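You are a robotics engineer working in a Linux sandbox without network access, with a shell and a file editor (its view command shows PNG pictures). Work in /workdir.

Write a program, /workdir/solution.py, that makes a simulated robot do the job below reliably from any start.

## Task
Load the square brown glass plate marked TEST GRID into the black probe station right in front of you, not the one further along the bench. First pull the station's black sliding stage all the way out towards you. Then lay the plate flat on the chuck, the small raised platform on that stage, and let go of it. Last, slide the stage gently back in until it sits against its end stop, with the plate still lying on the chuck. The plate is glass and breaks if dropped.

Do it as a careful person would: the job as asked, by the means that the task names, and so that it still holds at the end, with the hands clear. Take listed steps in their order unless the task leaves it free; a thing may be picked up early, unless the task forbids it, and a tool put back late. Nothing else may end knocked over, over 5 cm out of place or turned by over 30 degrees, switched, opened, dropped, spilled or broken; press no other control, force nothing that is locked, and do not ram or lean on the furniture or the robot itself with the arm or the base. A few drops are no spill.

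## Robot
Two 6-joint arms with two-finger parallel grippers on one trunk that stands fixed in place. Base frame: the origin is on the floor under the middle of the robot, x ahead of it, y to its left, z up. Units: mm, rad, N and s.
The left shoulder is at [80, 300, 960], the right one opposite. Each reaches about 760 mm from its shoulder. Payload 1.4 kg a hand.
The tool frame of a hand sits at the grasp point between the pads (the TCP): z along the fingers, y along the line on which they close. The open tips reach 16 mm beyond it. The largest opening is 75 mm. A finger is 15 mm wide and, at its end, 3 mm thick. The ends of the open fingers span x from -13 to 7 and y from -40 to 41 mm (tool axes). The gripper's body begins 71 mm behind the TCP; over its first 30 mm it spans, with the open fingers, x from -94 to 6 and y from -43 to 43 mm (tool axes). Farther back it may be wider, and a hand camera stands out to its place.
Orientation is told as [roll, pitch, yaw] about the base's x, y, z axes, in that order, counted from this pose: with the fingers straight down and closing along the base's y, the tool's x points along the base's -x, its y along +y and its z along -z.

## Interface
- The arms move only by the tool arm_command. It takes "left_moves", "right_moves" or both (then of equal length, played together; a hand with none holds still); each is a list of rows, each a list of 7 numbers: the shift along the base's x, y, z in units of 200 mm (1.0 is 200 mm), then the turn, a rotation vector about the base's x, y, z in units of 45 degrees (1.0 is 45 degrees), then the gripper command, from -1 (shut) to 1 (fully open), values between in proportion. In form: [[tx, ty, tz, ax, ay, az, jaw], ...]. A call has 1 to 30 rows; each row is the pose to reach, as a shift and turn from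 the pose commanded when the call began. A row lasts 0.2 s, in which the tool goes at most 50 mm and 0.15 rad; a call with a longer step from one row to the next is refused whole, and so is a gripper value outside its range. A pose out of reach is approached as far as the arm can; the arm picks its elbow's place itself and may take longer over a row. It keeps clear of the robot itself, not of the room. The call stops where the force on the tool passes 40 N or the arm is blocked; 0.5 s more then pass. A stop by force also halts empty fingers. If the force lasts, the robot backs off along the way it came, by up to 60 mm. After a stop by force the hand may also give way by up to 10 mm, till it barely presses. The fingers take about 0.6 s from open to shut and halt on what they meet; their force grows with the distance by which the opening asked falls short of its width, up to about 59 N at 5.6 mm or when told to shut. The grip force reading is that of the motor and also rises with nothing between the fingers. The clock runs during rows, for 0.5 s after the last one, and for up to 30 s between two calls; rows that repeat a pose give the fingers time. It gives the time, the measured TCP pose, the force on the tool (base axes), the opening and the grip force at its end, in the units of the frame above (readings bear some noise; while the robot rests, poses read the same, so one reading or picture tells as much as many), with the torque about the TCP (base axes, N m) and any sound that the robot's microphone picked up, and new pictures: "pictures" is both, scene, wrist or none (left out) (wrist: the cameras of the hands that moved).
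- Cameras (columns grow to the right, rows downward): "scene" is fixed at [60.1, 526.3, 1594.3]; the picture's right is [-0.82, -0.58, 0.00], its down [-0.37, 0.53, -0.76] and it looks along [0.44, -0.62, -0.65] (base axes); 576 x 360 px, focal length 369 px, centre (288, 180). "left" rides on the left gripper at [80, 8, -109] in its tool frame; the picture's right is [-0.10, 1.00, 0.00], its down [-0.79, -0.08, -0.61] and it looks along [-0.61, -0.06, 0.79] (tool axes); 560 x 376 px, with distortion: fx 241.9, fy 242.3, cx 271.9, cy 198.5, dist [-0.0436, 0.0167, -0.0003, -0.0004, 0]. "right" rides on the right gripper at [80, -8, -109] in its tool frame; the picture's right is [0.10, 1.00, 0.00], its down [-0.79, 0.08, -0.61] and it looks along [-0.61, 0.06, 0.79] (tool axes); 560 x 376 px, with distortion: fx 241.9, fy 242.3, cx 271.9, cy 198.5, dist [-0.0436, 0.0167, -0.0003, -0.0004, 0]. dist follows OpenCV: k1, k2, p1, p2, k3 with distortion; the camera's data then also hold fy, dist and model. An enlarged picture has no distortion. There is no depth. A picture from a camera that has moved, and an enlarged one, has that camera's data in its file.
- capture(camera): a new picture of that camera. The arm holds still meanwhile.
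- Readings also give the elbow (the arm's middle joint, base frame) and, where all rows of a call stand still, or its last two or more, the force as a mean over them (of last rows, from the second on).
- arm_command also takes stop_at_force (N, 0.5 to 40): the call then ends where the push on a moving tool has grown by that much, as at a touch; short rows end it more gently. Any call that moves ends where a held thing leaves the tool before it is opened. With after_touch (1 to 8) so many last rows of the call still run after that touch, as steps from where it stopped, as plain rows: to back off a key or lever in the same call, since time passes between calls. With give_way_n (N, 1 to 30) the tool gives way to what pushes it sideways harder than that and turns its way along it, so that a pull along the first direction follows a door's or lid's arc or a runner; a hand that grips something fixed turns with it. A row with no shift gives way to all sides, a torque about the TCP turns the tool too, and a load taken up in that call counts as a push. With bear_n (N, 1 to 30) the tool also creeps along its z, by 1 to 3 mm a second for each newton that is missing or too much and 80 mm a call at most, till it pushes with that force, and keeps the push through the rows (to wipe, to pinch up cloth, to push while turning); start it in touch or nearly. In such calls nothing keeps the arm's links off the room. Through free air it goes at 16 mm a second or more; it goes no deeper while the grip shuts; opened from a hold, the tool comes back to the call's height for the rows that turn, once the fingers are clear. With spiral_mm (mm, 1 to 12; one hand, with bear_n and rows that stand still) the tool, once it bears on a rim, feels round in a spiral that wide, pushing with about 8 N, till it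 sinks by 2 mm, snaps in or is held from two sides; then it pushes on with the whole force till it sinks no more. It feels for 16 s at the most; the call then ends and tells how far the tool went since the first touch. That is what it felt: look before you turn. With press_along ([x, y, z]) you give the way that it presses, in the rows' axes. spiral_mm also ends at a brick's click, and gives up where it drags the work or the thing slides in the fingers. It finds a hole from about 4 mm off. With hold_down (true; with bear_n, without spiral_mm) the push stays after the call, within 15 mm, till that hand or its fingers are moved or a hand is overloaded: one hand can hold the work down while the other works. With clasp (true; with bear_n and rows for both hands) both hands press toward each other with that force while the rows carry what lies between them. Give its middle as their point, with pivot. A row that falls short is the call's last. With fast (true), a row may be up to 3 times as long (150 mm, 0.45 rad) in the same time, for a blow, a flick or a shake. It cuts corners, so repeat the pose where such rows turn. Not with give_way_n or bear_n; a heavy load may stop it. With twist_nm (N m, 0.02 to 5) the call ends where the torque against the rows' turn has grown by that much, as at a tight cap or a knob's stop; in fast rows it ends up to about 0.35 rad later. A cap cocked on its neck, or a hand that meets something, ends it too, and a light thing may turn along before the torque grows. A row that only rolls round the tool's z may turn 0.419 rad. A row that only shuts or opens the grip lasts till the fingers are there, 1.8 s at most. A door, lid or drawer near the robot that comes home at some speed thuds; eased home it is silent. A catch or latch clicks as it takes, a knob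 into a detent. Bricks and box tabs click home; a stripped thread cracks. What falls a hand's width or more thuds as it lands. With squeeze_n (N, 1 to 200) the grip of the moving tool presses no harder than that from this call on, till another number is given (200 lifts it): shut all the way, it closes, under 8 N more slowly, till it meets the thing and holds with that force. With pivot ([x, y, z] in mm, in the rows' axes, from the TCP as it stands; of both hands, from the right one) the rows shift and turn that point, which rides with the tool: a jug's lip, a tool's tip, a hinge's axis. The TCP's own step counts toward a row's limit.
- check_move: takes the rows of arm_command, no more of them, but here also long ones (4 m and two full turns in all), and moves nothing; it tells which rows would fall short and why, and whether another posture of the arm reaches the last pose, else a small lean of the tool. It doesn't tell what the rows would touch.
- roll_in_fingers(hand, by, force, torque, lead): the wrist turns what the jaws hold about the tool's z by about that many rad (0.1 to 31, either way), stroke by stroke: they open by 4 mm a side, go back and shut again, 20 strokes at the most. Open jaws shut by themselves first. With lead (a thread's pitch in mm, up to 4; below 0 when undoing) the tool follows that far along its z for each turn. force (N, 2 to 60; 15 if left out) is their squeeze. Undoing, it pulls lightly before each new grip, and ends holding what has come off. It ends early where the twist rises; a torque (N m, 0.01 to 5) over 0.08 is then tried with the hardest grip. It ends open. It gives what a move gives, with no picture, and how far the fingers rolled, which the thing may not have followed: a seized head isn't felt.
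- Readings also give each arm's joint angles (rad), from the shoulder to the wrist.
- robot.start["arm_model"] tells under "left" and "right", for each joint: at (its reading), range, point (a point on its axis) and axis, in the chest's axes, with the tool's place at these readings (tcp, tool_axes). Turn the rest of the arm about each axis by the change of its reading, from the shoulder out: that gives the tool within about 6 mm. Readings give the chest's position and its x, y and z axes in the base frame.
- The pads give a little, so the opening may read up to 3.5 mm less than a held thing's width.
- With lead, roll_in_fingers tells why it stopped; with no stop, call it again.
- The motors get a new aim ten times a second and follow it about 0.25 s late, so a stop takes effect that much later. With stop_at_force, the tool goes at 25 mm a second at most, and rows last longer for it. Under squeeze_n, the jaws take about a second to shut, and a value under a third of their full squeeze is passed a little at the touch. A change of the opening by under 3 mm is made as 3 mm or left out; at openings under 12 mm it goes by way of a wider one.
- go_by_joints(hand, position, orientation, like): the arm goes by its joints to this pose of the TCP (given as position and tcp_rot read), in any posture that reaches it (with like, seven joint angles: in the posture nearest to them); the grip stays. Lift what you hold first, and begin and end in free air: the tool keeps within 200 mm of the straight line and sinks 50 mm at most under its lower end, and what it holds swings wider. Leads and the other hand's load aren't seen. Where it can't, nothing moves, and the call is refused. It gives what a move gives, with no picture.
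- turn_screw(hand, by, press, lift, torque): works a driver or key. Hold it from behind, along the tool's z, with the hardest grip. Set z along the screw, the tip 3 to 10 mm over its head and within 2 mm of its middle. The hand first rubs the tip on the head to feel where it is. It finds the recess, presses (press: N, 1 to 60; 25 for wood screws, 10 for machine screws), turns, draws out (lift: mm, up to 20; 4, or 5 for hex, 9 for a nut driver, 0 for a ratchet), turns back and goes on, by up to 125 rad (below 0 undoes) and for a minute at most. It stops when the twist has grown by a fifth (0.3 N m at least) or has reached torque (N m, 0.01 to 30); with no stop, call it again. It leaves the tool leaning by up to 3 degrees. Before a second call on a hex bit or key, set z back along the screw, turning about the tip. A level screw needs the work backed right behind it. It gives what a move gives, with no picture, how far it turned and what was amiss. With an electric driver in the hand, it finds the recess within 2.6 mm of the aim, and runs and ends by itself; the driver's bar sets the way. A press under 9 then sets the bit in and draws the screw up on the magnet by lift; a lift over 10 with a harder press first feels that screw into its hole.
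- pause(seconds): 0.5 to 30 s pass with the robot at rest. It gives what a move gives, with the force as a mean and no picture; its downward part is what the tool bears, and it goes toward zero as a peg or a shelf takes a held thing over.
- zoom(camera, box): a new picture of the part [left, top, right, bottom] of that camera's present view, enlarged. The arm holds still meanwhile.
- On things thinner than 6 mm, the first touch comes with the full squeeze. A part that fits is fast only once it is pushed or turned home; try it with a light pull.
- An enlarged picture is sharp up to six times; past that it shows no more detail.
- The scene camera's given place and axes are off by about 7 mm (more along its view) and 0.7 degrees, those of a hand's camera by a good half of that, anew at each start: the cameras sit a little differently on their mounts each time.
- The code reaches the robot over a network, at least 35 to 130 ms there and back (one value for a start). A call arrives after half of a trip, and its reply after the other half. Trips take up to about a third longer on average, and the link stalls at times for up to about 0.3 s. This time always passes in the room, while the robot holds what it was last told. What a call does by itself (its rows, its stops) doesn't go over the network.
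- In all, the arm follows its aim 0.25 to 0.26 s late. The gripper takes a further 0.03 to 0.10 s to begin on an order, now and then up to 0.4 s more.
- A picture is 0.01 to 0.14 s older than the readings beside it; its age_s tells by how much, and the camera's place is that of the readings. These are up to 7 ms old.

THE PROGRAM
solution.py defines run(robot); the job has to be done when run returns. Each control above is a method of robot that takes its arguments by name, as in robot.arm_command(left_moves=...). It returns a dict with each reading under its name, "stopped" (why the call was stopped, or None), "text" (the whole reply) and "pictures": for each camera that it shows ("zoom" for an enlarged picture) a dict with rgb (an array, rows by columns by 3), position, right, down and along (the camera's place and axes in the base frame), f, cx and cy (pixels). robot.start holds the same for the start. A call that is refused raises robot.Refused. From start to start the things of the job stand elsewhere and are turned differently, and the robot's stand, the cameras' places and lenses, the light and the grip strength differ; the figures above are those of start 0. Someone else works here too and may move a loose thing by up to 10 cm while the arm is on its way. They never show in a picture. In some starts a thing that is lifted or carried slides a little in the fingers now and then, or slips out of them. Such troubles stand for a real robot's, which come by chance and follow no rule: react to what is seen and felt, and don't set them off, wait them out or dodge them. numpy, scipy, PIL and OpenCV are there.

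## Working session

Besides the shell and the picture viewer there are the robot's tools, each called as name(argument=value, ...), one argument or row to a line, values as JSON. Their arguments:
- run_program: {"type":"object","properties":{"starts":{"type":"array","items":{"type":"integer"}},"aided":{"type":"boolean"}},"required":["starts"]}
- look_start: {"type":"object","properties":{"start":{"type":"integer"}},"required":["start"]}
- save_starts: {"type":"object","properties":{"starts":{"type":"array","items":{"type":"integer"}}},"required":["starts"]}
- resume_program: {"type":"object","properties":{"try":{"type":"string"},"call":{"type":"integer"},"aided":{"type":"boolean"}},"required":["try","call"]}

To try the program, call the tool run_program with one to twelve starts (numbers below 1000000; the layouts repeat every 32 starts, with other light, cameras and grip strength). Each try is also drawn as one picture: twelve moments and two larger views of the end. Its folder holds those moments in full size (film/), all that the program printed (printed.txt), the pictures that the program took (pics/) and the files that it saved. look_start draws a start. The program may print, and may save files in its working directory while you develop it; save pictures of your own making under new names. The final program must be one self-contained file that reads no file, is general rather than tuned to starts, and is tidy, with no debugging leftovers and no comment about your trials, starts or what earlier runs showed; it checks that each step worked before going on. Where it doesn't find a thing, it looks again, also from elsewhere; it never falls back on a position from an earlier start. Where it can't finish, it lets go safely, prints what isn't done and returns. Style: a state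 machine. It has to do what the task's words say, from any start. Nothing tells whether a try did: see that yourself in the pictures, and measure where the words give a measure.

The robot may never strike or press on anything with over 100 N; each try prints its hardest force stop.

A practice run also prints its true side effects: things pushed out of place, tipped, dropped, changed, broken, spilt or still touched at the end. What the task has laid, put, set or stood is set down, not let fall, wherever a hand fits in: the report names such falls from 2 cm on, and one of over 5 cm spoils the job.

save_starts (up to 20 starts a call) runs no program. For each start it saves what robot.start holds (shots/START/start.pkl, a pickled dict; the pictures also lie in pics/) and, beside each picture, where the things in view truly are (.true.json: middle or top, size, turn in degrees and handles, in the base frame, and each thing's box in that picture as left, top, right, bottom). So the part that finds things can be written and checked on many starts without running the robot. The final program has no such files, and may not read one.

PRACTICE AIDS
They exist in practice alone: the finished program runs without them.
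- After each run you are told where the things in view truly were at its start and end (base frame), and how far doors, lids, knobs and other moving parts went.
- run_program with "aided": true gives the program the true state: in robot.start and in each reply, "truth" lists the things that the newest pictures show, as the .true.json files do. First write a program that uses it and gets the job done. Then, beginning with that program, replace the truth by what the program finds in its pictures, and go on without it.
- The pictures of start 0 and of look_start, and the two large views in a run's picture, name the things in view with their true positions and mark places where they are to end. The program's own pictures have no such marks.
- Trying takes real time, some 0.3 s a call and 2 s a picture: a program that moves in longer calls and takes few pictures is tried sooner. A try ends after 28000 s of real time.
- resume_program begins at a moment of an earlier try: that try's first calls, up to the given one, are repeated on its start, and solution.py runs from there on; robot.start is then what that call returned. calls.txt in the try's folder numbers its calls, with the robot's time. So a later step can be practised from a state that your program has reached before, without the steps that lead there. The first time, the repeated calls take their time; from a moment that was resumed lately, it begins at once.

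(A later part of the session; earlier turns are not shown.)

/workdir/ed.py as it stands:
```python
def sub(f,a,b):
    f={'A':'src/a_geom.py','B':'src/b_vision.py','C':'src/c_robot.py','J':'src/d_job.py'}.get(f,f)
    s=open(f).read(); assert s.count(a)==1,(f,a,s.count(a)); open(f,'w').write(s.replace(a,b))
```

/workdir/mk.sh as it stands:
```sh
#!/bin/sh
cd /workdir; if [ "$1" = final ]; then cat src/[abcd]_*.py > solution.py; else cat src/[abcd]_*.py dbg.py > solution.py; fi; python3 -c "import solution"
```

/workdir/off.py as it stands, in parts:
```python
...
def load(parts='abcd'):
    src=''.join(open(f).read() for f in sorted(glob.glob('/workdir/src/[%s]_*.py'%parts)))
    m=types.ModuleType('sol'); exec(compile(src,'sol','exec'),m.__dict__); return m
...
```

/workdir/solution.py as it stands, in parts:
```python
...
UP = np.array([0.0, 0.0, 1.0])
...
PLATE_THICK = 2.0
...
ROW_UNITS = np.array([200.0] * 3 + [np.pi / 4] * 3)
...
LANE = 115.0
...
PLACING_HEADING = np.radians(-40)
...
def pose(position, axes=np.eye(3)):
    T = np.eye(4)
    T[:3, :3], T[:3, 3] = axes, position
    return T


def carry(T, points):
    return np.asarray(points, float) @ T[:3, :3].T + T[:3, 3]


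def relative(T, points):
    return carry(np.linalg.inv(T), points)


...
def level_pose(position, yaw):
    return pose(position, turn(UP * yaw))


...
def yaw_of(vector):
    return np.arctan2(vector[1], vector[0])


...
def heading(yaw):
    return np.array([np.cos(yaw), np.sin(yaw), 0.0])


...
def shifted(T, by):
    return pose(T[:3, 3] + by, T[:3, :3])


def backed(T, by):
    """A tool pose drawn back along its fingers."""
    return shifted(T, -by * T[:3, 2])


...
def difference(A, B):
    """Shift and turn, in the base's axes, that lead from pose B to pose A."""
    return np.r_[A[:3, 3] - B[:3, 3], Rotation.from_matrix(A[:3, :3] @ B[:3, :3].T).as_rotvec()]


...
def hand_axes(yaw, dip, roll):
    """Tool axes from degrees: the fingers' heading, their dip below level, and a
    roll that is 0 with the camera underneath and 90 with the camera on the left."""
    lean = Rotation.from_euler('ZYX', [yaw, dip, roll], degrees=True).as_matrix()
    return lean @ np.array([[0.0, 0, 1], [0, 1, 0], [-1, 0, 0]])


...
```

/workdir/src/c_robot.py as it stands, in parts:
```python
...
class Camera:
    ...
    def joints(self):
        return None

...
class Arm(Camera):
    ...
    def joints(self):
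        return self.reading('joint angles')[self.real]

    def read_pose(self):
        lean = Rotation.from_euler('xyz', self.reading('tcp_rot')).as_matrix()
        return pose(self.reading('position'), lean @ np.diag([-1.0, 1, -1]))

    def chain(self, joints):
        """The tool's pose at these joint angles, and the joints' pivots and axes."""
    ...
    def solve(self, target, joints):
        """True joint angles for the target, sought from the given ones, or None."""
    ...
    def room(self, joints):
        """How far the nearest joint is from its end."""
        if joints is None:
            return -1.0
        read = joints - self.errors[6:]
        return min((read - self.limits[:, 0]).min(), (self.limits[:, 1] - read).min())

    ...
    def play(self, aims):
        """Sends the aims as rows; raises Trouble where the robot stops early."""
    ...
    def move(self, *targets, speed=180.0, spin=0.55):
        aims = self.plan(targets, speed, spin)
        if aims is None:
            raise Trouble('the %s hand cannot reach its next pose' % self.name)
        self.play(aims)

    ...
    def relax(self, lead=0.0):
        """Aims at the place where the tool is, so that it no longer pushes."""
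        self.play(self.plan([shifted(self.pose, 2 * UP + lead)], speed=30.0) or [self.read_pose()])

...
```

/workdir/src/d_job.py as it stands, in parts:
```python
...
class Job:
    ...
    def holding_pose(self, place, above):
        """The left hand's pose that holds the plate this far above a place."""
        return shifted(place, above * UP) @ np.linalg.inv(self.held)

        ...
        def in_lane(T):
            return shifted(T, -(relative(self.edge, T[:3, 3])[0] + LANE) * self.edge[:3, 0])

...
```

resume_program(
  try="027_start60",
  call=101,
)

```text
start 60: the program ran to its end; ended at 132 s after 16 calls; force stops 0; side effects: mask test is still touched; picture: runs/028_start60/film.png
truly, at the start (base frame, mm): probe station 2 stage middle [759.0, 40.0, 1009.0], slid to 0.0 (shut 0.0, open 190.0); photomask middle [540.0, -327.0, 901.0], turned 139.0 degrees; probe station 2 chuck top [760.0, 40.0, 1105.0], turned -90.0 degrees; breakdown tester lead middle [511.0, 217.0, 918.0]; breakdown tester range knob middle [563.0, 350.0, 947.0], turned to 0.0 degrees (shut 0.0, open 180.0); breakdown tester run button middle [570.0, 398.0, 952.0], slid to -0.0 (shut 0.0, open 4.0); probe station 2 vacuum switch middle [557.0, 165.0, 977.0], turned to -0.0 degrees (shut 0.0, open 50.0); ohmmeter range knob middle [568.0, 350.0, 1047.0], turned to 0.0 degrees (shut 0.0, open 180.0); ohmmeter run button middle [575.0, 398.0, 1052.0], slid to -0.0 (shut 0.0, open 4.0); probe station 2 ring light switch middle [557.0, -87.0, 977.0], turned to -0.0 degrees (shut 0.0, open 50.0); ohmmeter power switch middle [567.0, 542.0, 1044.0], turned to -0.0 degrees (shut 0.0, open 50.0); breakdown tester middle [710.0, 410.0, 950.0], turned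 -90.0 degrees; ohmmeter middle [715.0, 410.0, 1050.0], turned -90.0 degrees; lab stool middle [570.0, -130.0, 333.0], turned -110.0 degrees
truly, at the end (base frame, mm): probe station 2 stage middle [569.0, 40.0, 1009.0], slid to 190.0 (shut 0.0, open 190.0); photomask middle [486.0, -279.0, 941.0], turned 125.0 degrees; probe station 2 chuck top [570.0, 40.0, 1105.0], turned -90.0 degrees; probe station 2 ring light switch middle [557.0, -87.0, 977.0], turned to -0.0 degrees (shut 0.0, open 50.0); computer mouse middle [570.0, -740.0, 919.0], turned -10.0 degrees; capacitance meter power switch middle [562.0, -833.0, 944.0], turned to -0.0 degrees (shut 0.0, open 50.0); computer monitor middle [770.0, -465.0, 1133.0], turned -90.0 degrees
truly, parts that move: probe station 2 stage slides from 0 (shut) to 190 (open) mm: 0 at the start, 0 to 190 on the way, 190 at the end; breakdown tester range knob turns from 0 (shut) to 180 (open) degrees: 0 at the start, 0 to 0 on the way, 0 at the end; breakdown tester run button slides from 0 (shut) to 4 (open) mm: -0 at the start, -0 to -0 on the way, -0 at the end; probe station 2 vacuum switch turns from 0 (shut) to 50 (open) degrees: -0 at the start, -0 to -0 on the way, -0 at the end; ohmmeter range knob turns from 0 (shut) to 180 (open) degrees: 0 at the start, 0 to 0 on the way, 0 at the end; ohmmeter run button slides from 0 (shut) to 4 (open) mm: -0 at the start, -0 to -0 on the way, -0 at the end; probe station 2 ring light switch turns from 0 (shut) to 50 (open) degrees: -0 at the start, -0 to -0 on the way, -0 at the end; ohmmeter power switch turns from 0 (shut) to 50 (open) degrees: -0 at the start, -0 to -0 on the way, -0 at the end
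{'left_position': [389.3, -266.1, 958.8], 'left_tcp_rot': [1.602, -0.084, -1.745], 'left_joint angles': [1.306, 1.412, 0.0, 0.599, -0.511, 2.702, -1.553], 'left_elbow': [133.9, 29.2, 1002.1], 'right_elbow': [74.0, -312.9, 1224.1], 'right_position': [333.7, -521.7, 1078.7]}
(-70, 0, 0) 0 left hand would fall short: row 1 (row 1: the arm would meet the other arm; short by 6.0 mm and 0.0 rad; no clear posture reaches 
(-70, 0, 0) -15 every row is in reach
(-70, 0, 15) 0 every row is in reach
(-70, 0, 15) -15 every row is in reach
(-70, 0, 30) 0 every row is in reach
(-70, 0, 30) -15 every row is in reach
(-70, 0, 60) 0 every row is in reach
(-70, 0, 60) -15 every row is in reach
(-70, 30, 0) 0 every row is in reach
(-70, 30, 0) -15 every row is in reach
(-70, 30, 30) 0 every row is in reach
(-70, 30, 30) -15 every row is in reach
(-70, -20, 0) 0 left hand would fall short: row 1 (row 1: the arm would meet the other arm; short by 12.0 mm and 0.0 rad; no clear posture reaches
(-70, -20, 0) -15 every row is in reach
(-50, 0, 0) 0 every row is in reach
(-50, 0, 0) -15 every row is in reach
```

```bash
cd /workdir && cat src/b_vision.py && cat dbg.py ed.py sm.py; sed -n 95,112p runs/027_start60/calls.txt | cut -c1-260
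```

```text
# ------------------------------------------------------------------ vision

class View:
    """A picture, with the pose that the robot gave for it and the corrected one."""

    def __init__(self, picture, source):
        self.source = source
        self.joints = source.joints()
        u, _, vt = np.linalg.svd(np.array([picture[k] for k in ('right', 'down', 'along')], float).T)
        self.given = pose(picture['position'], u @ vt)
        self.rgb = np.asarray(picture['rgb'])
        self.gray = self.rgb.astype(np.float32).mean(2)
        self.focal = np.array([picture['f'], picture.get('fy', picture['f'])])
        self.centre = np.array([picture['cx'], picture['cy']]) - 0.5
        self.radial = np.array(picture['dist'][:2]) if 'dist' in picture else np.zeros(2)

    @property
    def pose(self):
        return self.source.camera_pose(self, self.source.errors)

    def stretch(self, x):
        r2 = np.minimum((x * x).sum(-1, keepdims=True), 4)
        return 1 + self.radial[0] * r2 + self.radial[1] * r2 * r2

    def pixels(self, in_camera):
        x = in_camera[..., :2] / np.maximum(in_camera[..., 2:], 1e-3)
        return x * self.stretch(x) * self.focal + self.centre

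    def slopes(self, pixels):
        bent = x = (pixels - self.centre) / self.focal
        for _ in range(8):
            x = bent / self.stretch(x)
        return x

    def project(self, points):
        return self.pixels(relative(self.pose, points))

    def read(self, pixels, image=None):
        """Brightness at a 2-D array of pixels; not a number outside the picture."""
        u = np.clip(pixels, -9, 9999).astype(np.float32)
        return cv2.remap(self.gray if image is None else image, u[..., 0], u[..., 1],
                         cv2.INTER_LINEAR, borderValue=np.nan)

    def sample(self, points, blur=0.0):
        image = cv2.GaussianBlur(self.gray, (0, 0), blur) if blur else None
        return self.read(self.project(points), image)


def level_grid(centre, half, step):
    x, y = np.meshgrid(*(centre[k] + np.arange(-half[k], half[k], step) for k in (0, 1)))
    return np.dstack([x, y, np.full_like(x, centre[2])])


def best_peaks(score, apart, count):
    score, found = score.copy(), []
    for _ in range(count):
        row, col = np.unravel_index(np.argmax(score), score.shape)
        found.append((row, col, score[row, col]))
        score[max(row - apart, 0):row + apart + 1, max(col - apart, 0):col + apart + 1] = -np.inf
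    return found


def plate_candidates(view, centre, half):
    """Places on the bench that look like a brown square with a lighter disc in it.
    Several sizes are tried, since a camera that is off misjudges the distance."""
    step, reach = 4.0, 28
    grid = level_grid(centre, np.add(half, reach * step), step)
    red, _, blue = np.moveaxis(cv2.GaussianBlur(view.rgb.astype(np.float32), (0, 0), 1.0), 2, 0)
    layers = [view.sample(grid, blur=1.0), view.read(view.project(grid), (red - blue) / (red + blue + 30))]
    if not np.isfinite(layers[0]).any():
        return []
    gray, warmth = [np.where(np.isfinite(layer), layer, np.nanmedian(layer)) for layer in layers]
    warmth = np.minimum(warmth, np.median(warmth) + 0.2)
    offsets = flat(np.dstack(np.meshgrid(*[np.arange(-reach, reach + 1) * step] * 2)))
    score = -1.0
    for size, yaw in product((0.7, 0.84, 1.0, 1.2), np.radians(np.arange(0, 90, 15))):
        square = abs(offsets @ turn(UP * yaw)).max(2) < size * PLATE_SIDE / 2
        radius = np.linalg.norm(offsets, axis=2) / size
        brown, near = square & (radius > 5 * GRID_PITCH), np.float32(radius < PLATE_REACH + 4)
        matches = [cv2.matchTemplate(np.float32(image), np.float32(model), cv2.TM_CCOEFF_NORMED, mask=near)
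                   for image, model in ((gray, 1 - 0.45 * square - 0.35 * brown), (warmth, brown + 0.3 * square))]
        score = np.maximum(score, np.nan_to_num(matches, posinf=0, neginf=0).clip(-1, 1).min(0))
    return [grid[row + reach, col + reach] for row, col, value in best_peaks(score, 15, 3) if value > 0.3]


def cell_holes(top, step):
    """Dark spots with a bright ring round them, in a view from above."""
    known = np.isfinite(top)
    image = cv2.GaussianBlur(np.where(known, top, 0).astype(np.float32), (0, 0), 0.45 / step)
    ring = np.inf
    for angle in np.arange(20) * np.pi / 10:
        move = np.c_[np.eye(2), heading(angle)[:2] * 2.8 / step]
        ring = np.minimum(ring, cv2.warpAffine(image, move, image.shape[::-1]))
    score = (ring - image) / (ring + 15) * known
    near = cv2.getStructuringElement(cv2.MORPH_ELLIPSE, (int(12.5 / step) | 1,) * 2)
    peak = (score == cv2.dilate(score, near)) & (score > 0.06)
    return np.argwhere(peak)[np.argsort(-score[peak])[:400], ::-1].astype(float)


def grow_lattice(points, tree, seed, pitch):
    """The points that form a square lattice with the seed: {(i, j): index}."""
    distance, index = tree.query(points[seed], 5)
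    arms = points[index[1:]] - points[seed]
    area = arms[0, 0] * arms[:, 1] - arms[0, 1] * arms[:, 0]
    found = {}
    if not 0.6 * pitch < distance[1] < 1.4 * pitch or area.max() < 0.5 * pitch ** 2:
        return found
    warp = np.vstack([np.c_[arms[0], arms[np.argmax(area / distance[1:] ** 2)], points[seed]], UP])
    for reach in (1, 2, 3, 5, 7, 9):
        cells = np.mgrid[-reach:reach + 1, -reach:reach + 1].reshape(2, -1).T.astype(float)
        miss, index = tree.query(cv2.perspectiveTransform(cells[None], warp)[0])
        cells, index = cells[miss < 0.2 * pitch], index[miss < 0.2 * pitch]
        if len(cells) < 6:
            break
        found = dict(zip(map(tuple, cells.astype(int)), index))
        if reach < 3:
            warp[:2] = np.linalg.lstsq(np.c_[cells, np.ones(len(cells))], points[index], rcond=None)[0].T
        else:
            warp = cv2.findHomography(cells, points[index])[0]
            if warp is None:
                break
    return found


def find_grid(points, pitch):
    """Pairs the points with cells of the printed grid: (places on the grid, indices) or None."""
    if len(points) < 30:
        return None
    tree = cKDTree(points)
    crowded = np.argsort([-len(n) for n in tree.query_ball_point(points, 2.6 * pitch)])
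    lattice = max((grow_lattice(points, tree, seed, pitch) for seed in crowded[:40:3]), key=len)
    votes = sorted((sum((i - a, j - b) in GRID_CELLS for i, j in lattice), a, b)
                   for a in range(-9, 1) for b in range(-9, 1))
    count, a, b = votes[-1]
    if count < 30 or count - votes[-2][0] < 2:
        return None
    inside = [(i, j) for i, j in lattice if (i - a, j - b) in GRID_CELLS]
    return (np.array(inside) - [a + 4.5, b + 4.5]) * GRID_PITCH, [lattice[cell] for cell in inside]


def sharpen_cells(view, grid_pose, cells):
    """Pixels of the cells' middles, and how well each one looks like a cell."""
    patch = np.mgrid[-4.5:4.6:0.5, -4.5:4.6:0.5].reshape(2, -1).T

    def square(shift, half):
        return np.prod(erf(patch - shift + half) - erf(patch - shift - half), axis=1) / 4

    def cell(shift):
        return square(shift, 3.5) - square(shift, 1.6)

    basis = np.column_stack([cell(0)] + [(cell(d) - cell(-d)) / 0.1 for d in 0.05 * np.eye(2)]
                            + [np.ones(len(patch))])
    for _ in range(3):
        seen = np.nan_to_num(view.read(view.pixels(carry(grid_pose, flat(cells[:, None] + patch)))))
        parts = seen @ np.linalg.pinv(basis).T
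        cells = cells + np.clip(parts[:, 1:3] / np.maximum(parts[:, :1], 3), -1, 1)
    likeness = parts[:, 0] * basis[:, 0].std() / np.maximum(seen.std(1), 1e-3)
    return view.pixels(carry(grid_pose, flat(cells))), likeness


def fit_grid_pose(view, cells, pixels, start):
    def misfit(step):
        return (view.pixels(carry(stepped(start, step), flat(cells))) - pixels).ravel()

    fit = least_squares(misfit, np.zeros(6), loss='soft_l1', f_scale=0.3, x_scale=[1] * 3 + [0.01] * 3)
    return stepped(start, fit.x), np.median(abs(fit.fun))


def plate_in_camera(view, near, yaw=None):
    """Pose of the plate in the camera's frame, or None. The grid gives it up to a quarter
    turn; the rest is settled by the yaw, where that is roughly known, or else by the text."""
    step, eye = 0.4, view.pose[:3, 3]
    for farther in (1.0, 1.22, 0.82, 1.5):
        grid = level_grid(eye + (near - eye) * farther, (130, 130), step)
        holes = cell_holes(view.sample(grid), step)
        match = find_grid(holes, GRID_PITCH / step)
        if match is not None:
            break
    else:
        return None
    cols, rows = holes[match[1]].astype(int).T
    pixels = view.project(grid[rows, cols])
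    _, spin, shift = cv2.solvePnP(flat(match[0]), view.slopes(pixels), np.eye(3), None,
                                  flags=cv2.SOLVEPNP_IPPE)
    if not np.isfinite([spin, shift]).all():
        return None
    found, _ = fit_grid_pose(view, match[0], pixels, pose(shift.ravel(), turn(spin)))
    cells = (np.array(sorted(GRID_CELLS)) - 4.5) * GRID_PITCH
    for _ in range(2):
        pixels, likeness = sharpen_cells(view, found, cells)
        good = likeness > 0.7
        if good.sum() < 35:
            return None
        found, misfit = fit_grid_pose(view, cells[good], pixels[good], found)
    if misfit > 0.4:
        return None
    sides = [found @ level_pose([0, 0, 0], k * np.pi / 2) for k in range(4)]
    if yaw is None:
        strip = flat(np.dstack(np.meshgrid(np.arange(-36, 36, 0.7), np.arange(-62, -54, 1.0))))
        texts = [view.read(view.pixels(carry(side, strip))) for side in sides]
        votes = [np.nan_to_num(abs(text - cv2.blur(text, (9, 1)))).mean() for text in texts]
        if max(votes) < 2 * np.median(votes):
            return None
    else:
        votes = [(view.pose @ side)[:3, 0] @ heading(yaw) for side in sides]
    return sides[int(np.argmax(votes))] @ pose(-flat(GRID_SHIFT))


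def chuck_candidates(view, centre, half):
    """Places at the chuck's height that look like a light disc of its size."""
    step = 2.5
    grid = level_grid(centre, np.add(half, 70), step)
    top = np.log(np.nan_to_num(view.sample(grid, blur=0.6), nan=30) + 20)
    model = np.hypot(*np.mgrid[-26:27, -26:27]) * step < CHUCK_RADIUS
    score = cv2.matchTemplate(top.astype(np.float32), model.astype(np.float32), cv2.TM_CCOEFF_NORMED)
    return [grid[row + 26, col + 26] for row, col, value in best_peaks(score, 16, 3) if value > 0.3]


def chuck_marks(yaw):
    """Points on the rings and on the cross that are cut into the chuck."""
    rings = [r * heading(a) for r in CHUCK_RINGS for a in np.arange(0, 2 * np.pi, 1 / r)]
    cross = [r * heading(yaw + k * np.pi / 2) for k in range(4) for r in np.arange(1, CHUCK_RINGS[-1])]
    return np.array(rings + cross)


def chuck_pose(view, near):
    """Pose of the chuck from its rings and cross, or None."""
    eye, to_camera = view.pose[:3, 3], np.linalg.inv(view.pose)
    scale = view.focal[0] / np.linalg.norm(near - eye)
    smooth = cv2.GaussianBlur(view.gray, (0, 0), 0.7)
    ground = cv2.medianBlur(smooth.round().astype(np.uint8), int(1.5 * scale + 3) | 1)
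    lines = np.minimum(abs(smooth - ground) / (ground + np.float32(30)), 0.08)
    radius = np.hypot(*np.mgrid[-64:65, -64:65]) * 0.75
    model = sum(np.exp(-0.5 * (radius - r) ** 2) for r in CHUCK_RINGS).astype(np.float32)
    found = []
    for farther in np.arange(0.88, 1.13, 0.02):
        grid = level_grid(eye + (near - eye) * farther, (85, 85), 0.75)
        top = np.nan_to_num(view.read(view.project(grid), lines))
        (row, col, value), = best_peaks(cv2.matchTemplate(top, model, cv2.TM_CCOEFF), 1, 1)
        found.append((value, grid[row + 64, col + 64]))
    middle = max(found, key=lambda item: item[0])[1]
    lines = cv2.GaussianBlur(lines, (0, 0), 0.8)

    def strength(points):
        return np.nan_to_num(view.read(view.pixels(carry(to_camera, points))[None], lines))[0]

    yaw = max(np.radians(np.arange(-40, 41, 2)), key=lambda a: strength(middle + chuck_marks(a)).sum())
    marks, across = chuck_marks(0.0), heading(yaw_of(middle - eye) + np.pi / 2)

    def placed(p):
        position = middle + flat(p[:2]) + (middle - eye) * p[2] / 50
        return pose(position, turn(across * p[4] / 150) @ turn(UP * (yaw + p[3] / 30)))

    simplex = np.vstack([np.zeros(5), 0.7 * np.eye(5)])
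    fit = minimize(lambda p: -strength(carry(placed(p), marks)).mean(), simplex[0], method='Nelder-Mead',
                   options=dict(initial_simplex=simplex, xatol=0.01, fatol=1e-6))
    chuck = placed(fit.x)
    plain = np.median(strength(carry(chuck, 1.16 * marks @ turn(UP * 0.5))))
    shown = np.mean(strength(carry(chuck, marks)) > 1.6 * plain + 0.003)
    return levelled(chuck) if shown > 0.55 and tilt_of(chuck) < 0.03 else None


def bench_edge(view, beyond, about):
    """A frame on the bench's edge, x pointing onto the bench, or None. It is sought
    in front of a point on the bench's top, at yaws near the given one."""
    depths = np.arange(-300.0, -10)
    strip = flat(np.dstack(np.meshgrid(depths, np.arange(-150.0, 151, 6))))
    found = []
    for yaw in about + np.radians(np.arange(-8, 8.1, 0.5)):
        top = view.sample(carry(level_pose(beyond, yaw), strip))
        score = np.nan_to_num(top[:, 4:] - top[:, :-4]).mean(0) / np.percentile(np.nan_to_num(top, nan=40), 97)
        peak = np.flatnonzero(score >= 0.97 * score.max())
        found.append((score.max(), yaw, np.median(depths[2:-2][peak])))
    score, yaw, depth = max(found)
    return level_pose(beyond + depth * heading(yaw), yaw) if score > 0.25 else None




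# ---- development aids
import pickle as _pk, traceback as _tb
np.set_printoptions(precision=1, suppress=True, linewidth=200)
VIEWS = []
def note(*a):
    with open('notes.txt', 'a') as f:
        print(*a, file=f)
def _p(T):
    return None if T is None else '%s yaw %.1f tilt %s' % (T[:3, 3], np.degrees(yaw_of(T[:3, 0])), np.degrees(T[:2, 2]))
def _wrap(owner, name, after):
    f = getattr(owner, name) if not isinstance(owner, dict) else owner[name]
    def g(*a, **k):
        try:
            o = f(*a, **k)
        except Exception as e:
            note('  !', name, repr(e)[:200]); raise
        after(o, *a, **k); return o
    g.__name__ = name
    if isinstance(owner, dict): owner[name] = g
    else: setattr(owner, name, g)
def _keep(v):
    VIEWS.append(dict(rgb=v.rgb, pose=v.pose, focal=v.focal, centre=v.centre, radial=v.radial, name=v.source.name)); return len(VIEWS) - 1
def _played(o, A, aims, **k):
    d = difference(A.aim, A.read_pose())
    note('    .', A.name[0], len(aims), 't%.0f' % A.readings['time_s'], A.pose[:3, 3], 'lag', d[:3], np.degrees(d[3:]), 'F', A.reading('ft_force'), 'gap', A.reading('finger_gap'), A.reading('finger_force'), [k for k in A.readings if 'sound' in k or 'hear' in k] and {k: A.readings.pop(k) for k in list(A.readings) if 'sound' in k or 'hear' in k} or '')
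_wrap(Arm, 'play', _played)
_wrap(Camera, 'capture', lambda o, c: note('  capture', c.name, 'v%d' % _keep(o)))
_wrap(Arm, 'go_look', lambda o, A, p, v: o or note('  unreachable', A.name, v))
_wrap(Arm, 'creep', lambda o, A, *a, **k: note('  creep', o, {a: round(float(b), 1) for a, b in k.items()}))
_G = globals()
_wrap(_G, 'plate_in_camera', lambda o, v, n, y=None: note('  plate', v.source.name, 'v%d' % _keep(v), _p(None if o is None else v.pose @ o), n if o is None else ''))
_wrap(_G, 'chuck_pose', lambda o, v, n: note('  chuck', v.source.name, 'v%d' % _keep(v), _p(o), n if o is None else ''))
_wrap(_G, 'bench_edge', lambda o, v, *n: note('  edge', _p(o)))
_wrap(Calibration, 'add', lambda o, c, *a: note('  cal %.0f' % c.fit(c.places)['cost'], c.places))
_wrap(Job, 'pressing_pose', lambda o, j: note('  press', o[0][:3, 3], o[1], 'yaw %.0f dip %.0f' % (np.degrees(yaw_of(o[0][:3, 2])), np.degrees(np.arcsin(-o[0][2, 2]))), j.offer_misses()[0], np.degrees(j.offer_misses()[1]).round(), len(j.stroke(*o))))
_wrap(Job, 'measure_hold', lambda o, j, *a: note('  held', j.held[:3, 3], 'normal', np.degrees(j.held[[0, 2], 2])))
_wrap(Job, 'handle_grip', lambda o, j, *a: note('  handle', o[:3, 3], 'dip %.0f' % np.degrees(np.arcsin(-o[2, 2]))))
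for _n in [n for n in list(vars(Job))[list(vars(Job)).index('raise_hands'):] if not n.startswith('_') and n != 'run']:
    _wrap(Job, _n, lambda o, j, *a, _n=_n: note('== done', _n, 't%.0f' % j.left.readings['time_s'], 'out %.1f' % j.out, '' if j.laid is None else j.laid[:3, 3]))
def run(robot):
    job = Job(robot)
    try:
        job.run()
    finally:
        for a in (job.left, job.right, job.scene): note('errors', a.name, a.errors[:3], np.degrees(a.errors[3:]))
        _pk.dump(dict(views=VIEWS, sightings=[(v.source.name, v.joints, v.given, s) for v, s in job.calibration.sightings], start={k: v for k, v in robot.start.items()}), open('log.pkl', 'wb'))
def sub(f,a,b):
    f={'A':'src/a_geom.py','B':'src/b_vision.py','C':'src/c_robot.py','J':'src/d_job.py'}.get(f,f)
    s=open(f).read(); assert s.count(a)==1,(f,a,s.count(a)); open(f,'w').write(s.replace(a,b))
import sys,glob,re
for d in sorted(glob.glob('/workdir/runs/%s_*'%sys.argv[1])):
    L=open(d+'/notes.txt').read().split('\n'); print('##',d.split('/')[-1],open(d+'/printed.txt').read().strip().replace('\n',' | ')[:400])
    cal=[l for l in L if l.startswith('  cal')]
    print('  ',cal[-1].strip() if cal else '', 'misses',sum('None' in l for l in L if l.startswith(('  plate','  chuck'))),'presses',sum(l.startswith('  press') for l in L),'unreach',sum(l.startswith('  unreach') for l in L))
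    print('  ',' '.join(re.sub(r' yaw.*','',l.strip())[6:] for l in L if l.startswith('  chuck')))
    print('  ',[l.strip() for l in L if l.startswith('  handle')][:1],[l.strip()[5:] for l in L if l.startswith('  held')][-1:],[l[8:] for l in L if l.startswith('== done check_home')])
95 121.0 s arm_command
96 121.8 s arm_command
97 123.4 s arm_command
98 123.5 s zoom
99 127.7 s arm_command
100 128.9 s arm_command
101 130.0 s arm_command
102 131.4 s arm_command
103 132.6 s arm_command
104 133.5 s arm_command
105 134.8 s arm_command
106 140.8 s arm_command
107 145.7 s arm_command
108 145.8 s zoom
109 148.6 s arm_command
110 148.7 s zoom
111 150.2 s arm_command
112 151.1 s arm_command
```

```bash
cd /workdir && sed -n 84,101p runs/027_start60/calls.txt | tr '\n' ';'; echo; grep -n -B22 -A14 "done take_plate" runs/027_start60/notes.txt | cut -c1-200; cat off.py
```

```text
84 110.4 s arm_command;85 110.5 s zoom;86 113.1 s arm_command;87 113.9 s arm_command;88 114.7 s arm_command;89 115.7 s arm_command;90 116.5 s arm_command;91 116.6 s zoom;92 118.3 s arm_command;93 119.2 s arm_command;94 120.2 s arm_command;95 121.0 s arm_command;96 121.8 s arm_command;97 123.4 s arm_command;98 123.5 s zoom;99 127.7 s arm_command;100 128.9 s arm_command;101 130.0 s arm_command;
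102-  plate right v26 [ 481.6 -278.5  904.6] yaw 124.8 tilt [ 0.1 -0.1] 
103-  capture right v27
104-  edge [ 444.6 -278.7  902.6] yaw 0.4 tilt [0. 0.]
105-== done find_edge t102 out 190.0 
106-    . r 21 t108 [ 369.6 -340.9 1039.7] lag [0.3 0.9 0.3] [ 0.2 -0.2 -0.2] F [ 2.6 -2.5  2.8] gap 75.0 0.1 
107-  plate right v28 [ 482.6 -277.5  903.9] yaw 124.8 tilt [0.5 0.4] 
108-    . l 10 t110 [ 331.  -127.5 1017.8] lag [-1.  -2.5  2.2] [ 0.1 -0.  -0.7] F [-2.   7.6 -1.9] gap 45.0 0.1 
109-  plate left v29 [ 479.1 -278.5  904.2] yaw 124.7 tilt [ 0.1 -0. ] 
110-    . l 9 t113 [ 349.5 -256.   907. ] lag [ 4.8 -0.1 -2.7] [ 0.1 -0.1  0.4] F [ 0.9 -4.7 -2.3] gap 45.0 0.1 
111-    . l 1 t114 [ 360.1 -256.1  909.3] lag [ 4.  -1.  -7.6] [0.9 0.4 0.1] F [-2.3 13.1  3. ] gap 45.0 0.1 
112-    . l 1 t115 [ 360.1 -258.8  903.4] lag [ 3.2  0.9 -6.9] [0.6 0.5 0. ] F [-3.2 15.1  4.4] gap 45.0 0.0 
113-    . l 1 t116 [ 359.1 -256.4  893.2] lag [3.3 0.9 4. ] [-0.4  0.  -0. ] F [-1.6  3.9  1.4] gap 45.0 0.2 
114-    . l 1 t116 [ 360.1 -256.3  904.7] lag [2.4 0.4 3.4] [-0.3 -0.2 -0.1] F [ 0.5 -3.8 -0.8] gap 45.0 0.0 
115-  plate right v30 [ 482.5 -277.4  903.8] yaw 124.8 tilt [0.5 0.4] 
116-    . l 4 t118 [ 401.8 -263.9  914.1] lag [ 2.   0.4 -5.9] [ 0.4  0.1 -0.1] F [-4.8 15.4  4.7] gap 45.0 0.1 
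117-    . l 1 t119 [ 402.7 -265.3  895.7] lag [2.8 1.  3.6] [-0.1 -0.2  0.2] F [ 2.6 -9.8 -4.1] gap 45.0 0.0 
118-    . l 1 t120 [ 404.1 -264.3  901.3] lag [2.2 0.6 7.5] [-0.4 -0.3  0.2] F [-3.5 10.8  2.1] gap 45.0 0.0 
119-    . l 1 t121 [ 404.2 -264.6  903.1] lag [1.5 0.5 9.6] [-0.5 -0.4  0.2] F [ 0.9 -6.7 -3.1] gap 45.0 0.0 
120-    . l 1 t122 [ 404.1 -264.7  904.3] lag [ 0.9  0.4 10.5] [-0.3 -0.4  0.4] F [ 1.4 -6.8 -2.9] gap 45.0 0.1 
121-    . l 3 t123 [ 403.8 -263.8  903.6] lag [ 1.2 -0.5 11.2] [-0.9 -0.5  0.3] F [-1.4  4.7 -0.1] gap 1.6 57.1 
122-  plate right v31 [ 482.1 -276.7  904.2] yaw 124.7 tilt [0.3 0.3] 
123-    . r 17 t128 [ 331.5 -517.8 1077.9] lag [-1.5 -2.2  2.1] [-0.8 -0.5 -0.1] F [ 4.  -3.7  4.2] gap 75.0 0.0 
124:== done take_plate t128 out 190.0 [0. 0. 2.]
125-    . l 3 t129 [ 403.7 -265.1  927.6] lag [ 1.2  1.1 22.2] [-1.6 -0.7  0.1] F [ 0.  -2.1 -2.9] gap 1.6 56.7 
126-    . l 1 t130 [ 403.  -263.4  943.3] lag [ 2.1  0.5 17.8] [-1.6 -0.5 -0.1] F [-1.5  5.3 -0.8] gap 1.6 57.0 
127-  ! play Trouble('the left hand was stopped: left hand out of reach, approached as far as the arm can')
128-  ! carry_plate Trouble('the left hand was stopped: left hand out of reach, approached as far as the arm can')
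129-== done recover t131 out 190.0 [0. 0. 2.]
130-    . l 3 t133 [ 341.  -265.4  965. ] lag [-0.5 -0.2 -2.5] [ 0.8  0.1 -0. ] F [  2.6 -13.9  -4.5] gap 1.6 57.6 
131-  ! play Trouble('the left hand was stopped: left hand out of reach, approached as far as the arm can')
132-  ! carry_plate Trouble('the left hand was stopped: left hand out of reach, approached as far as the arm can')
133-== done recover t134 out 190.0 [0. 0. 2.]
134-    . l 3 t135 [ 332.5 -264.8  997.7] lag [-0.3  0.9  4.9] [-0.5  0.  -0.1] F [  3.1 -12.   -4.1] gap 1.6 57.2 
135-    . l 26 t141 [ 323.4   96.5 1178.4] lag [ 1.2  2.1 -8.6] [ 0.5 -1.6 -0. ] F [ 0.  -1.2  2.1] gap 1.6 57.3 
136-    . r 21 t146 [ 400.3  -51.9 1331.4] lag [-0.3  1.9 -1.4] [-0.6  0.2  0.6] F [-3.2 -4.2 -8.5] gap 75.0 0.1 
137-  chuck right v32 [ 564.2   40.1 1107.9] yaw 0.3 tilt [0. 0.] 
138-    . l 10 t149 [ 501.3   89.3 1171.7] lag [3.8 0.7 2.6] [ 0.3 -3.2  0. ] F [-4.2  2.1 -2.7] gap 1.6 57.4 
import pickle, numpy as np, types, glob
ns={}
def load(parts='abcd'):
    src=''.join(open(f).read() for f in sorted(glob.glob('/workdir/src/[%s]_*.py'%parts)))
    m=types.ModuleType('sol'); exec(compile(src,'sol','exec'),m.__dict__); return m
class Fake:
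    def __init__(s,n=0): s.start=pickle.load(open(f'/workdir/shots/{n}/start.pkl','rb'))
def arms(m,n=0):
    r=Fake(n); rd=dict(r.start); return m.Arm(r,'left',rd),m.Arm(r,'right',rd)
np.set_printoptions(precision=2,suppress=True,linewidth=200)
def asview(m,d):
    v=m.View.__new__(m.View)
    class Src:
        errors=None; name=d['name']
        def camera_pose(s,view,e): return d['pose']
    v.source=Src(); v.rgb=d['rgb']; v.gray=d['rgb'].astype(np.float32).mean(2); v.focal=d['focal']; v.centre=d['centre']; v.radial=d['radial']
    return v
def logviews(m,run): return [asview(m,d) for d in pickle.load(open(f'/workdir/runs/{run}/log.pkl','rb'))['views']]
import json, cv2
def picview(m,f):
    j=json.load(open(f[:-4]+'.json')); j['rgb']=cv2.imread(f)[...,::-1].copy()
    class Src:
        errors=None; name=f
        def joints(s): return None
        def camera_pose(s,view,e): return view.given
    return m.View(j,Src())
```

```bash
cd /workdir && cat src/[abc]_*.py > solution.py && cat >> solution.py <<'E'

def run(robot):
    np.set_printoptions(precision=0, suppress=True, linewidth=200)
    import pickle
    st = dict(robot.start); st0 = pickle.loads(START); 
    for k in ('arm_model','chest position','chest axes'): st.setdefault(k, st0[k])
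    st['pictures'] = st0['pictures']
    class R: start = st
    L = Arm(R, 'left', st)
    here = L.read_pose()
    for z in (902, 945):
      for yaw in (-40, -22, -10, 5):
        for y in (-230, -265, -300):
            def ask(x):
                T = pose([x, y, z], hand_axes(yaw, 0, 90))
                r = robot.check_move(left_moves=[[float(v) for v in difference(T, here) / ROW_UNITS] + [0.2]])
                return 'every row' in r['text'], r['text'], T
            lo, hi, why = 250, 410, ''
            ok, t, T = ask(hi)
            if not ok: print(z, yaw, y, 'none', t[30:110]); continue
            for _ in range(5):
                mid = (lo + hi) / 2; ok, t, T = ask(mid)
                if ok: hi = mid
                else: lo, why = mid, t
            T = pose([hi, y, z], hand_axes(yaw, 0, 90)); j = L.solve(T, L.joints())
            print(z, yaw, y, 'x>=', hi, 'wrist', None if j is None else L.chain(j)[1][3], 'room %.2f' % L.room(j), why[43:90])
E
python3 - <<'E'
import pickle
s=pickle.load(open('/workdir/runs/027_start60/log.pkl','rb'))['start']
import numpy as np
s={k:s[k] for k in ('arm_model','chest position','chest axes','pictures')}
for p in s['pictures'].values(): p['rgb']=np.zeros((4,4,3),np.uint8).tolist()
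def plain(o):
    if isinstance(o,dict): return {k:plain(v) for k,v in o.items()}
    if isinstance(o,np.ndarray): return o.tolist()
    return o
open('/workdir/solution.py','a').write('\nSTART=%r\n'%pickle.dumps(plain(s)))
E
python3 -c "import solution"
```

```text
(no output)
```

resume_program(
  try="027_start60",
  call=90,
)

```text
start 60: the program ran to its end; ended at 127 s after 104 calls; force stops 0; side effects: none; picture: runs/029_start60/film.png
truly, at the start (base frame, mm): probe station 2 stage middle [759.0, 40.0, 1009.0], slid to 0.0 (shut 0.0, open 190.0); photomask middle [540.0, -327.0, 901.0], turned 139.0 degrees; probe station 2 chuck top [760.0, 40.0, 1105.0], turned -90.0 degrees; breakdown tester lead middle [511.0, 217.0, 918.0]; breakdown tester range knob middle [563.0, 350.0, 947.0], turned to 0.0 degrees (shut 0.0, open 180.0); breakdown tester run button middle [570.0, 398.0, 952.0], slid to -0.0 (shut 0.0, open 4.0); probe station 2 vacuum switch middle [557.0, 165.0, 977.0], turned to -0.0 degrees (shut 0.0, open 50.0); ohmmeter range knob middle [568.0, 350.0, 1047.0], turned to 0.0 degrees (shut 0.0, open 180.0); ohmmeter run button middle [575.0, 398.0, 1052.0], slid to -0.0 (shut 0.0, open 4.0); probe station 2 ring light switch middle [557.0, -87.0, 977.0], turned to -0.0 degrees (shut 0.0, open 50.0); ohmmeter power switch middle [567.0, 542.0, 1044.0], turned to -0.0 degrees (shut 0.0, open 50.0); breakdown tester middle [710.0, 410.0, 950.0], turned -90.0 degrees; ohmmeter middle [715.0, 410.0, 1050.0], turned -90.0 degrees; lab stool middle [570.0, -130.0, 333.0], turned -110.0 degrees
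truly, at the end (base frame, mm): probe station 2 stage middle [569.0, 40.0, 1009.0], slid to 190.0 (shut 0.0, open 190.0); photomask middle [486.0, -280.0, 901.0], turned 125.0 degrees; probe station 2 chuck top [570.0, 40.0, 1105.0], turned -90.0 degrees; probe station 2 ring light switch middle [557.0, -87.0, 977.0], turned to -0.0 degrees (shut 0.0, open 50.0); computer monitor middle [770.0, -465.0, 1133.0], turned -90.0 degrees; lab stool middle [570.0, -130.0, 333.0], turned -110.0 degrees
truly, parts that move: probe station 2 stage slides from 0 (shut) to 190 (open) mm: 0 at the start, 0 to 190 on the way, 190 at the end; breakdown tester range knob turns from 0 (shut) to 180 (open) degrees: 0 at the start, 0 to 0 on the way, 0 at the end; breakdown tester run button slides from 0 (shut) to 4 (open) mm: -0 at the start, -0 to -0 on the way, -0 at the end; probe station 2 vacuum switch turns from 0 (shut) to 50 (open) degrees: -0 at the start, -0 to -0 on the way, -0 at the end; ohmmeter range knob turns from 0 (shut) to 180 (open) degrees: 0 at the start, 0 to 0 on the way, 0 at the end; ohmmeter run button slides from 0 (shut) to 4 (open) mm: -0 at the start, -0 to -0 on the way, -0 at the end; probe station 2 ring light switch turns from 0 (shut) to 50 (open) degrees: -0 at the start, -0 to -0 on the way, -0 at the end; ohmmeter power switch turns from 0 (shut) to 50 (open) degrees: -0 at the start, -0 to -0 on the way, -0 at the end
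902 -40 -230 x>= 270.0 wrist [105. -83. 902.] room 0.35 he arm would meet the robot's body; short by 7.
902 -40 -265 x>= 270.0 wrist [ 106. -118.  902.] room 0.47 he arm would meet the robot's body; short by 7.
902 -40 -300 x>= 280.0 wrist [ 115. -154.  902.] room 0.49 he arm would meet the robot's body; short by 9.
902 -22 -230 x>= 290.0 wrist [ 111. -135.  902.] room 0.47 he arm would meet the robot's body; short by 4.
902 -22 -265 x>= 305.0 wrist [ 124. -170.  902.] room 0.49 he arm would meet the other arm; short by 3.0 m
902 -22 -300 x>= 320.0 wrist [ 138. -206.  902.] room 0.49 he arm would meet the other arm; short by 7.0 m
902 -10 -230 x>= 305.0 wrist [ 124. -171.  902.] room 0.27 he arm would meet the other arm; short by 13.0 
902 -10 -265 x>= 320.0 wrist [ 137. -206.  902.] room 0.29 he arm would meet the other arm; short by 6.0 m
902 -10 -300 none w 1 (row 1: the arm is stretched; short by 44.0 mm and 0.052 rad; no clear postu
902 5 -230 none w 1 (row 1: the arm is stretched; short by 19.0 mm and 0.07 rad; no clear postur
902 5 -265 none w 1 (row 1: the arm is stretched; short by 43.0 mm and 0.175 rad; no clear postu
902 5 -300 none w 1 (row 1: the arm is stretched; short by 60.0 mm and 0.209 rad; no clear postu
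945 -40 -230 x>= 255.0 wrist [ 93. -83. 945.] room 0.45 
945 -40 -265 x>= 255.0 wrist [  93. -118.  945.] room 0.49 
945 -40 -300 x>= 280.0 wrist [ 115. -154.  945.] room 0.49 he arm would meet the other arm; short by 39.0 
945 -22 -230 x>= 270.0 wrist [  94. -135.  945.] room 0.43 he arm would meet the other arm; short by 49.0 
945 -22 -265 x>= 310.0 wrist [ 129. -170.  945.] room 0.49 he arm would meet the other arm; short by 11.0 
945 -22 -300 x>= 325.0 wrist [ 142. -206.  945.] room 0.49 he arm would meet the other arm; short by 7.0 m
945 -10 -230 x>= 315.0 wrist [ 132. -171.  945.] room 0.29 he arm would meet the other arm; short by 3.0 m
945 -10 -265 x>= 325.0 wrist [ 142. -207.  945.] room 0.30 he arm would meet the other arm; short by 4.0 m
945 -10 -300 none w 1 (row 1: the arm is stretched; short by 41.0 mm and 0.052 rad; no clear postu
945 5 -230 none w 1 (row 1: the arm is stretched; short by 14.0 mm and 0.052 rad; no clear postu
945 5 -265 none w 1 (row 1: the arm is stretched; short by 43.0 mm and 0.175 rad; no clear postu
945 5 -300 none w 1 (row 1: the arm is stretched; short by 60.0 mm and 0.209 rad; no clear postu
```

```bash
cd /workdir && python3 - <<'E'
from ed import sub
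sub('C','''    def relax(self, lead=0.0):
        """Aims at the place where the tool is, so that it no longer pushes."""
        self.play(''','''    def relax(self, along=np.zeros(3)):
        """Aims at the place where the tool is, so that it no longer pushes, save along the given way."""
        lead = 0.7 * along * max(difference(self.aim, self.read_pose())[:3] @ along, 6)
        self.play(''')
sub('J',"left.relax(lead=4 * way)","left.relax(along=way)")
sub('J','''    def place_on_chuck(self):
        """The plate's pose on the chuck that has the hand at its placing heading."""
        yaw = yaw_of(self.station[:3, 0]) + PLACING_HEADING - yaw_of(np.linalg.inv(self.held)[:3, 2])
        return level_pose(self.chuck[:3, 3] + PLATE_THICK * UP, yaw)
''','''    def carried_at(self, middle):
        """The plate's pose with its middle here and the hand at its carrying heading."""
        yaw = yaw_of(self.station[:3, 0]) + CARRYING_HEADING - yaw_of(np.linalg.inv(self.held)[:3, 2])
        return level_pose(middle, yaw)

    def place_on_chuck(self):
        return self.carried_at(self.chuck[:3, 3] + PLATE_THICK * UP)
''')
sub('J','''        def in_lane(T):
            return shifted(T, -(relative(self.edge, T[:3, 3])[0] + LANE) * self.edge[:3, 0])
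''','''        def in_lane(middle):
            T = self.holding_pose(self.carried_at(middle), 0)
            return shifted(T, -(relative(self.edge, T[:3, 3])[0] + LANE) * self.edge[:3, 0])
''')
sub('J','''        start, end = in_lane(left.pose), in_lane(self.holding_pose(place, above))
        low, high = sorted((start, end), key=lambda T: T[2, 3])
        left.move(start, pose([*low[:2, 3], high[2, 3]], high[:3, :3]), end, speed=120, spin=0.3)
''','''        start, end = in_lane(carry(left.pose, self.held[:3, 3])), in_lane(place[:3, 3] + above * UP)
        low, high = sorted((start, end), key=lambda T: T[2, 3])
        left.move(start, shifted(low, (high - low)[2, 3] * UP), end, speed=120, spin=0.3)
''')
sub('A','PLACING_HEADING','CARRYING_HEADING')
sub('J',"left.move(shifted(backed(grip, 60), 50 * UP), backed(grip, 50))","left.move(shifted(backed(grip, 52), 50 * UP), backed(grip, 50))")
E
./mk.sh && grep -n "PLACING" solution.py; awk 'length>120' solution.py | grep -v "note(\|_wrap\|_pk\|VIEWS" | head
```

```text
(no output)
```

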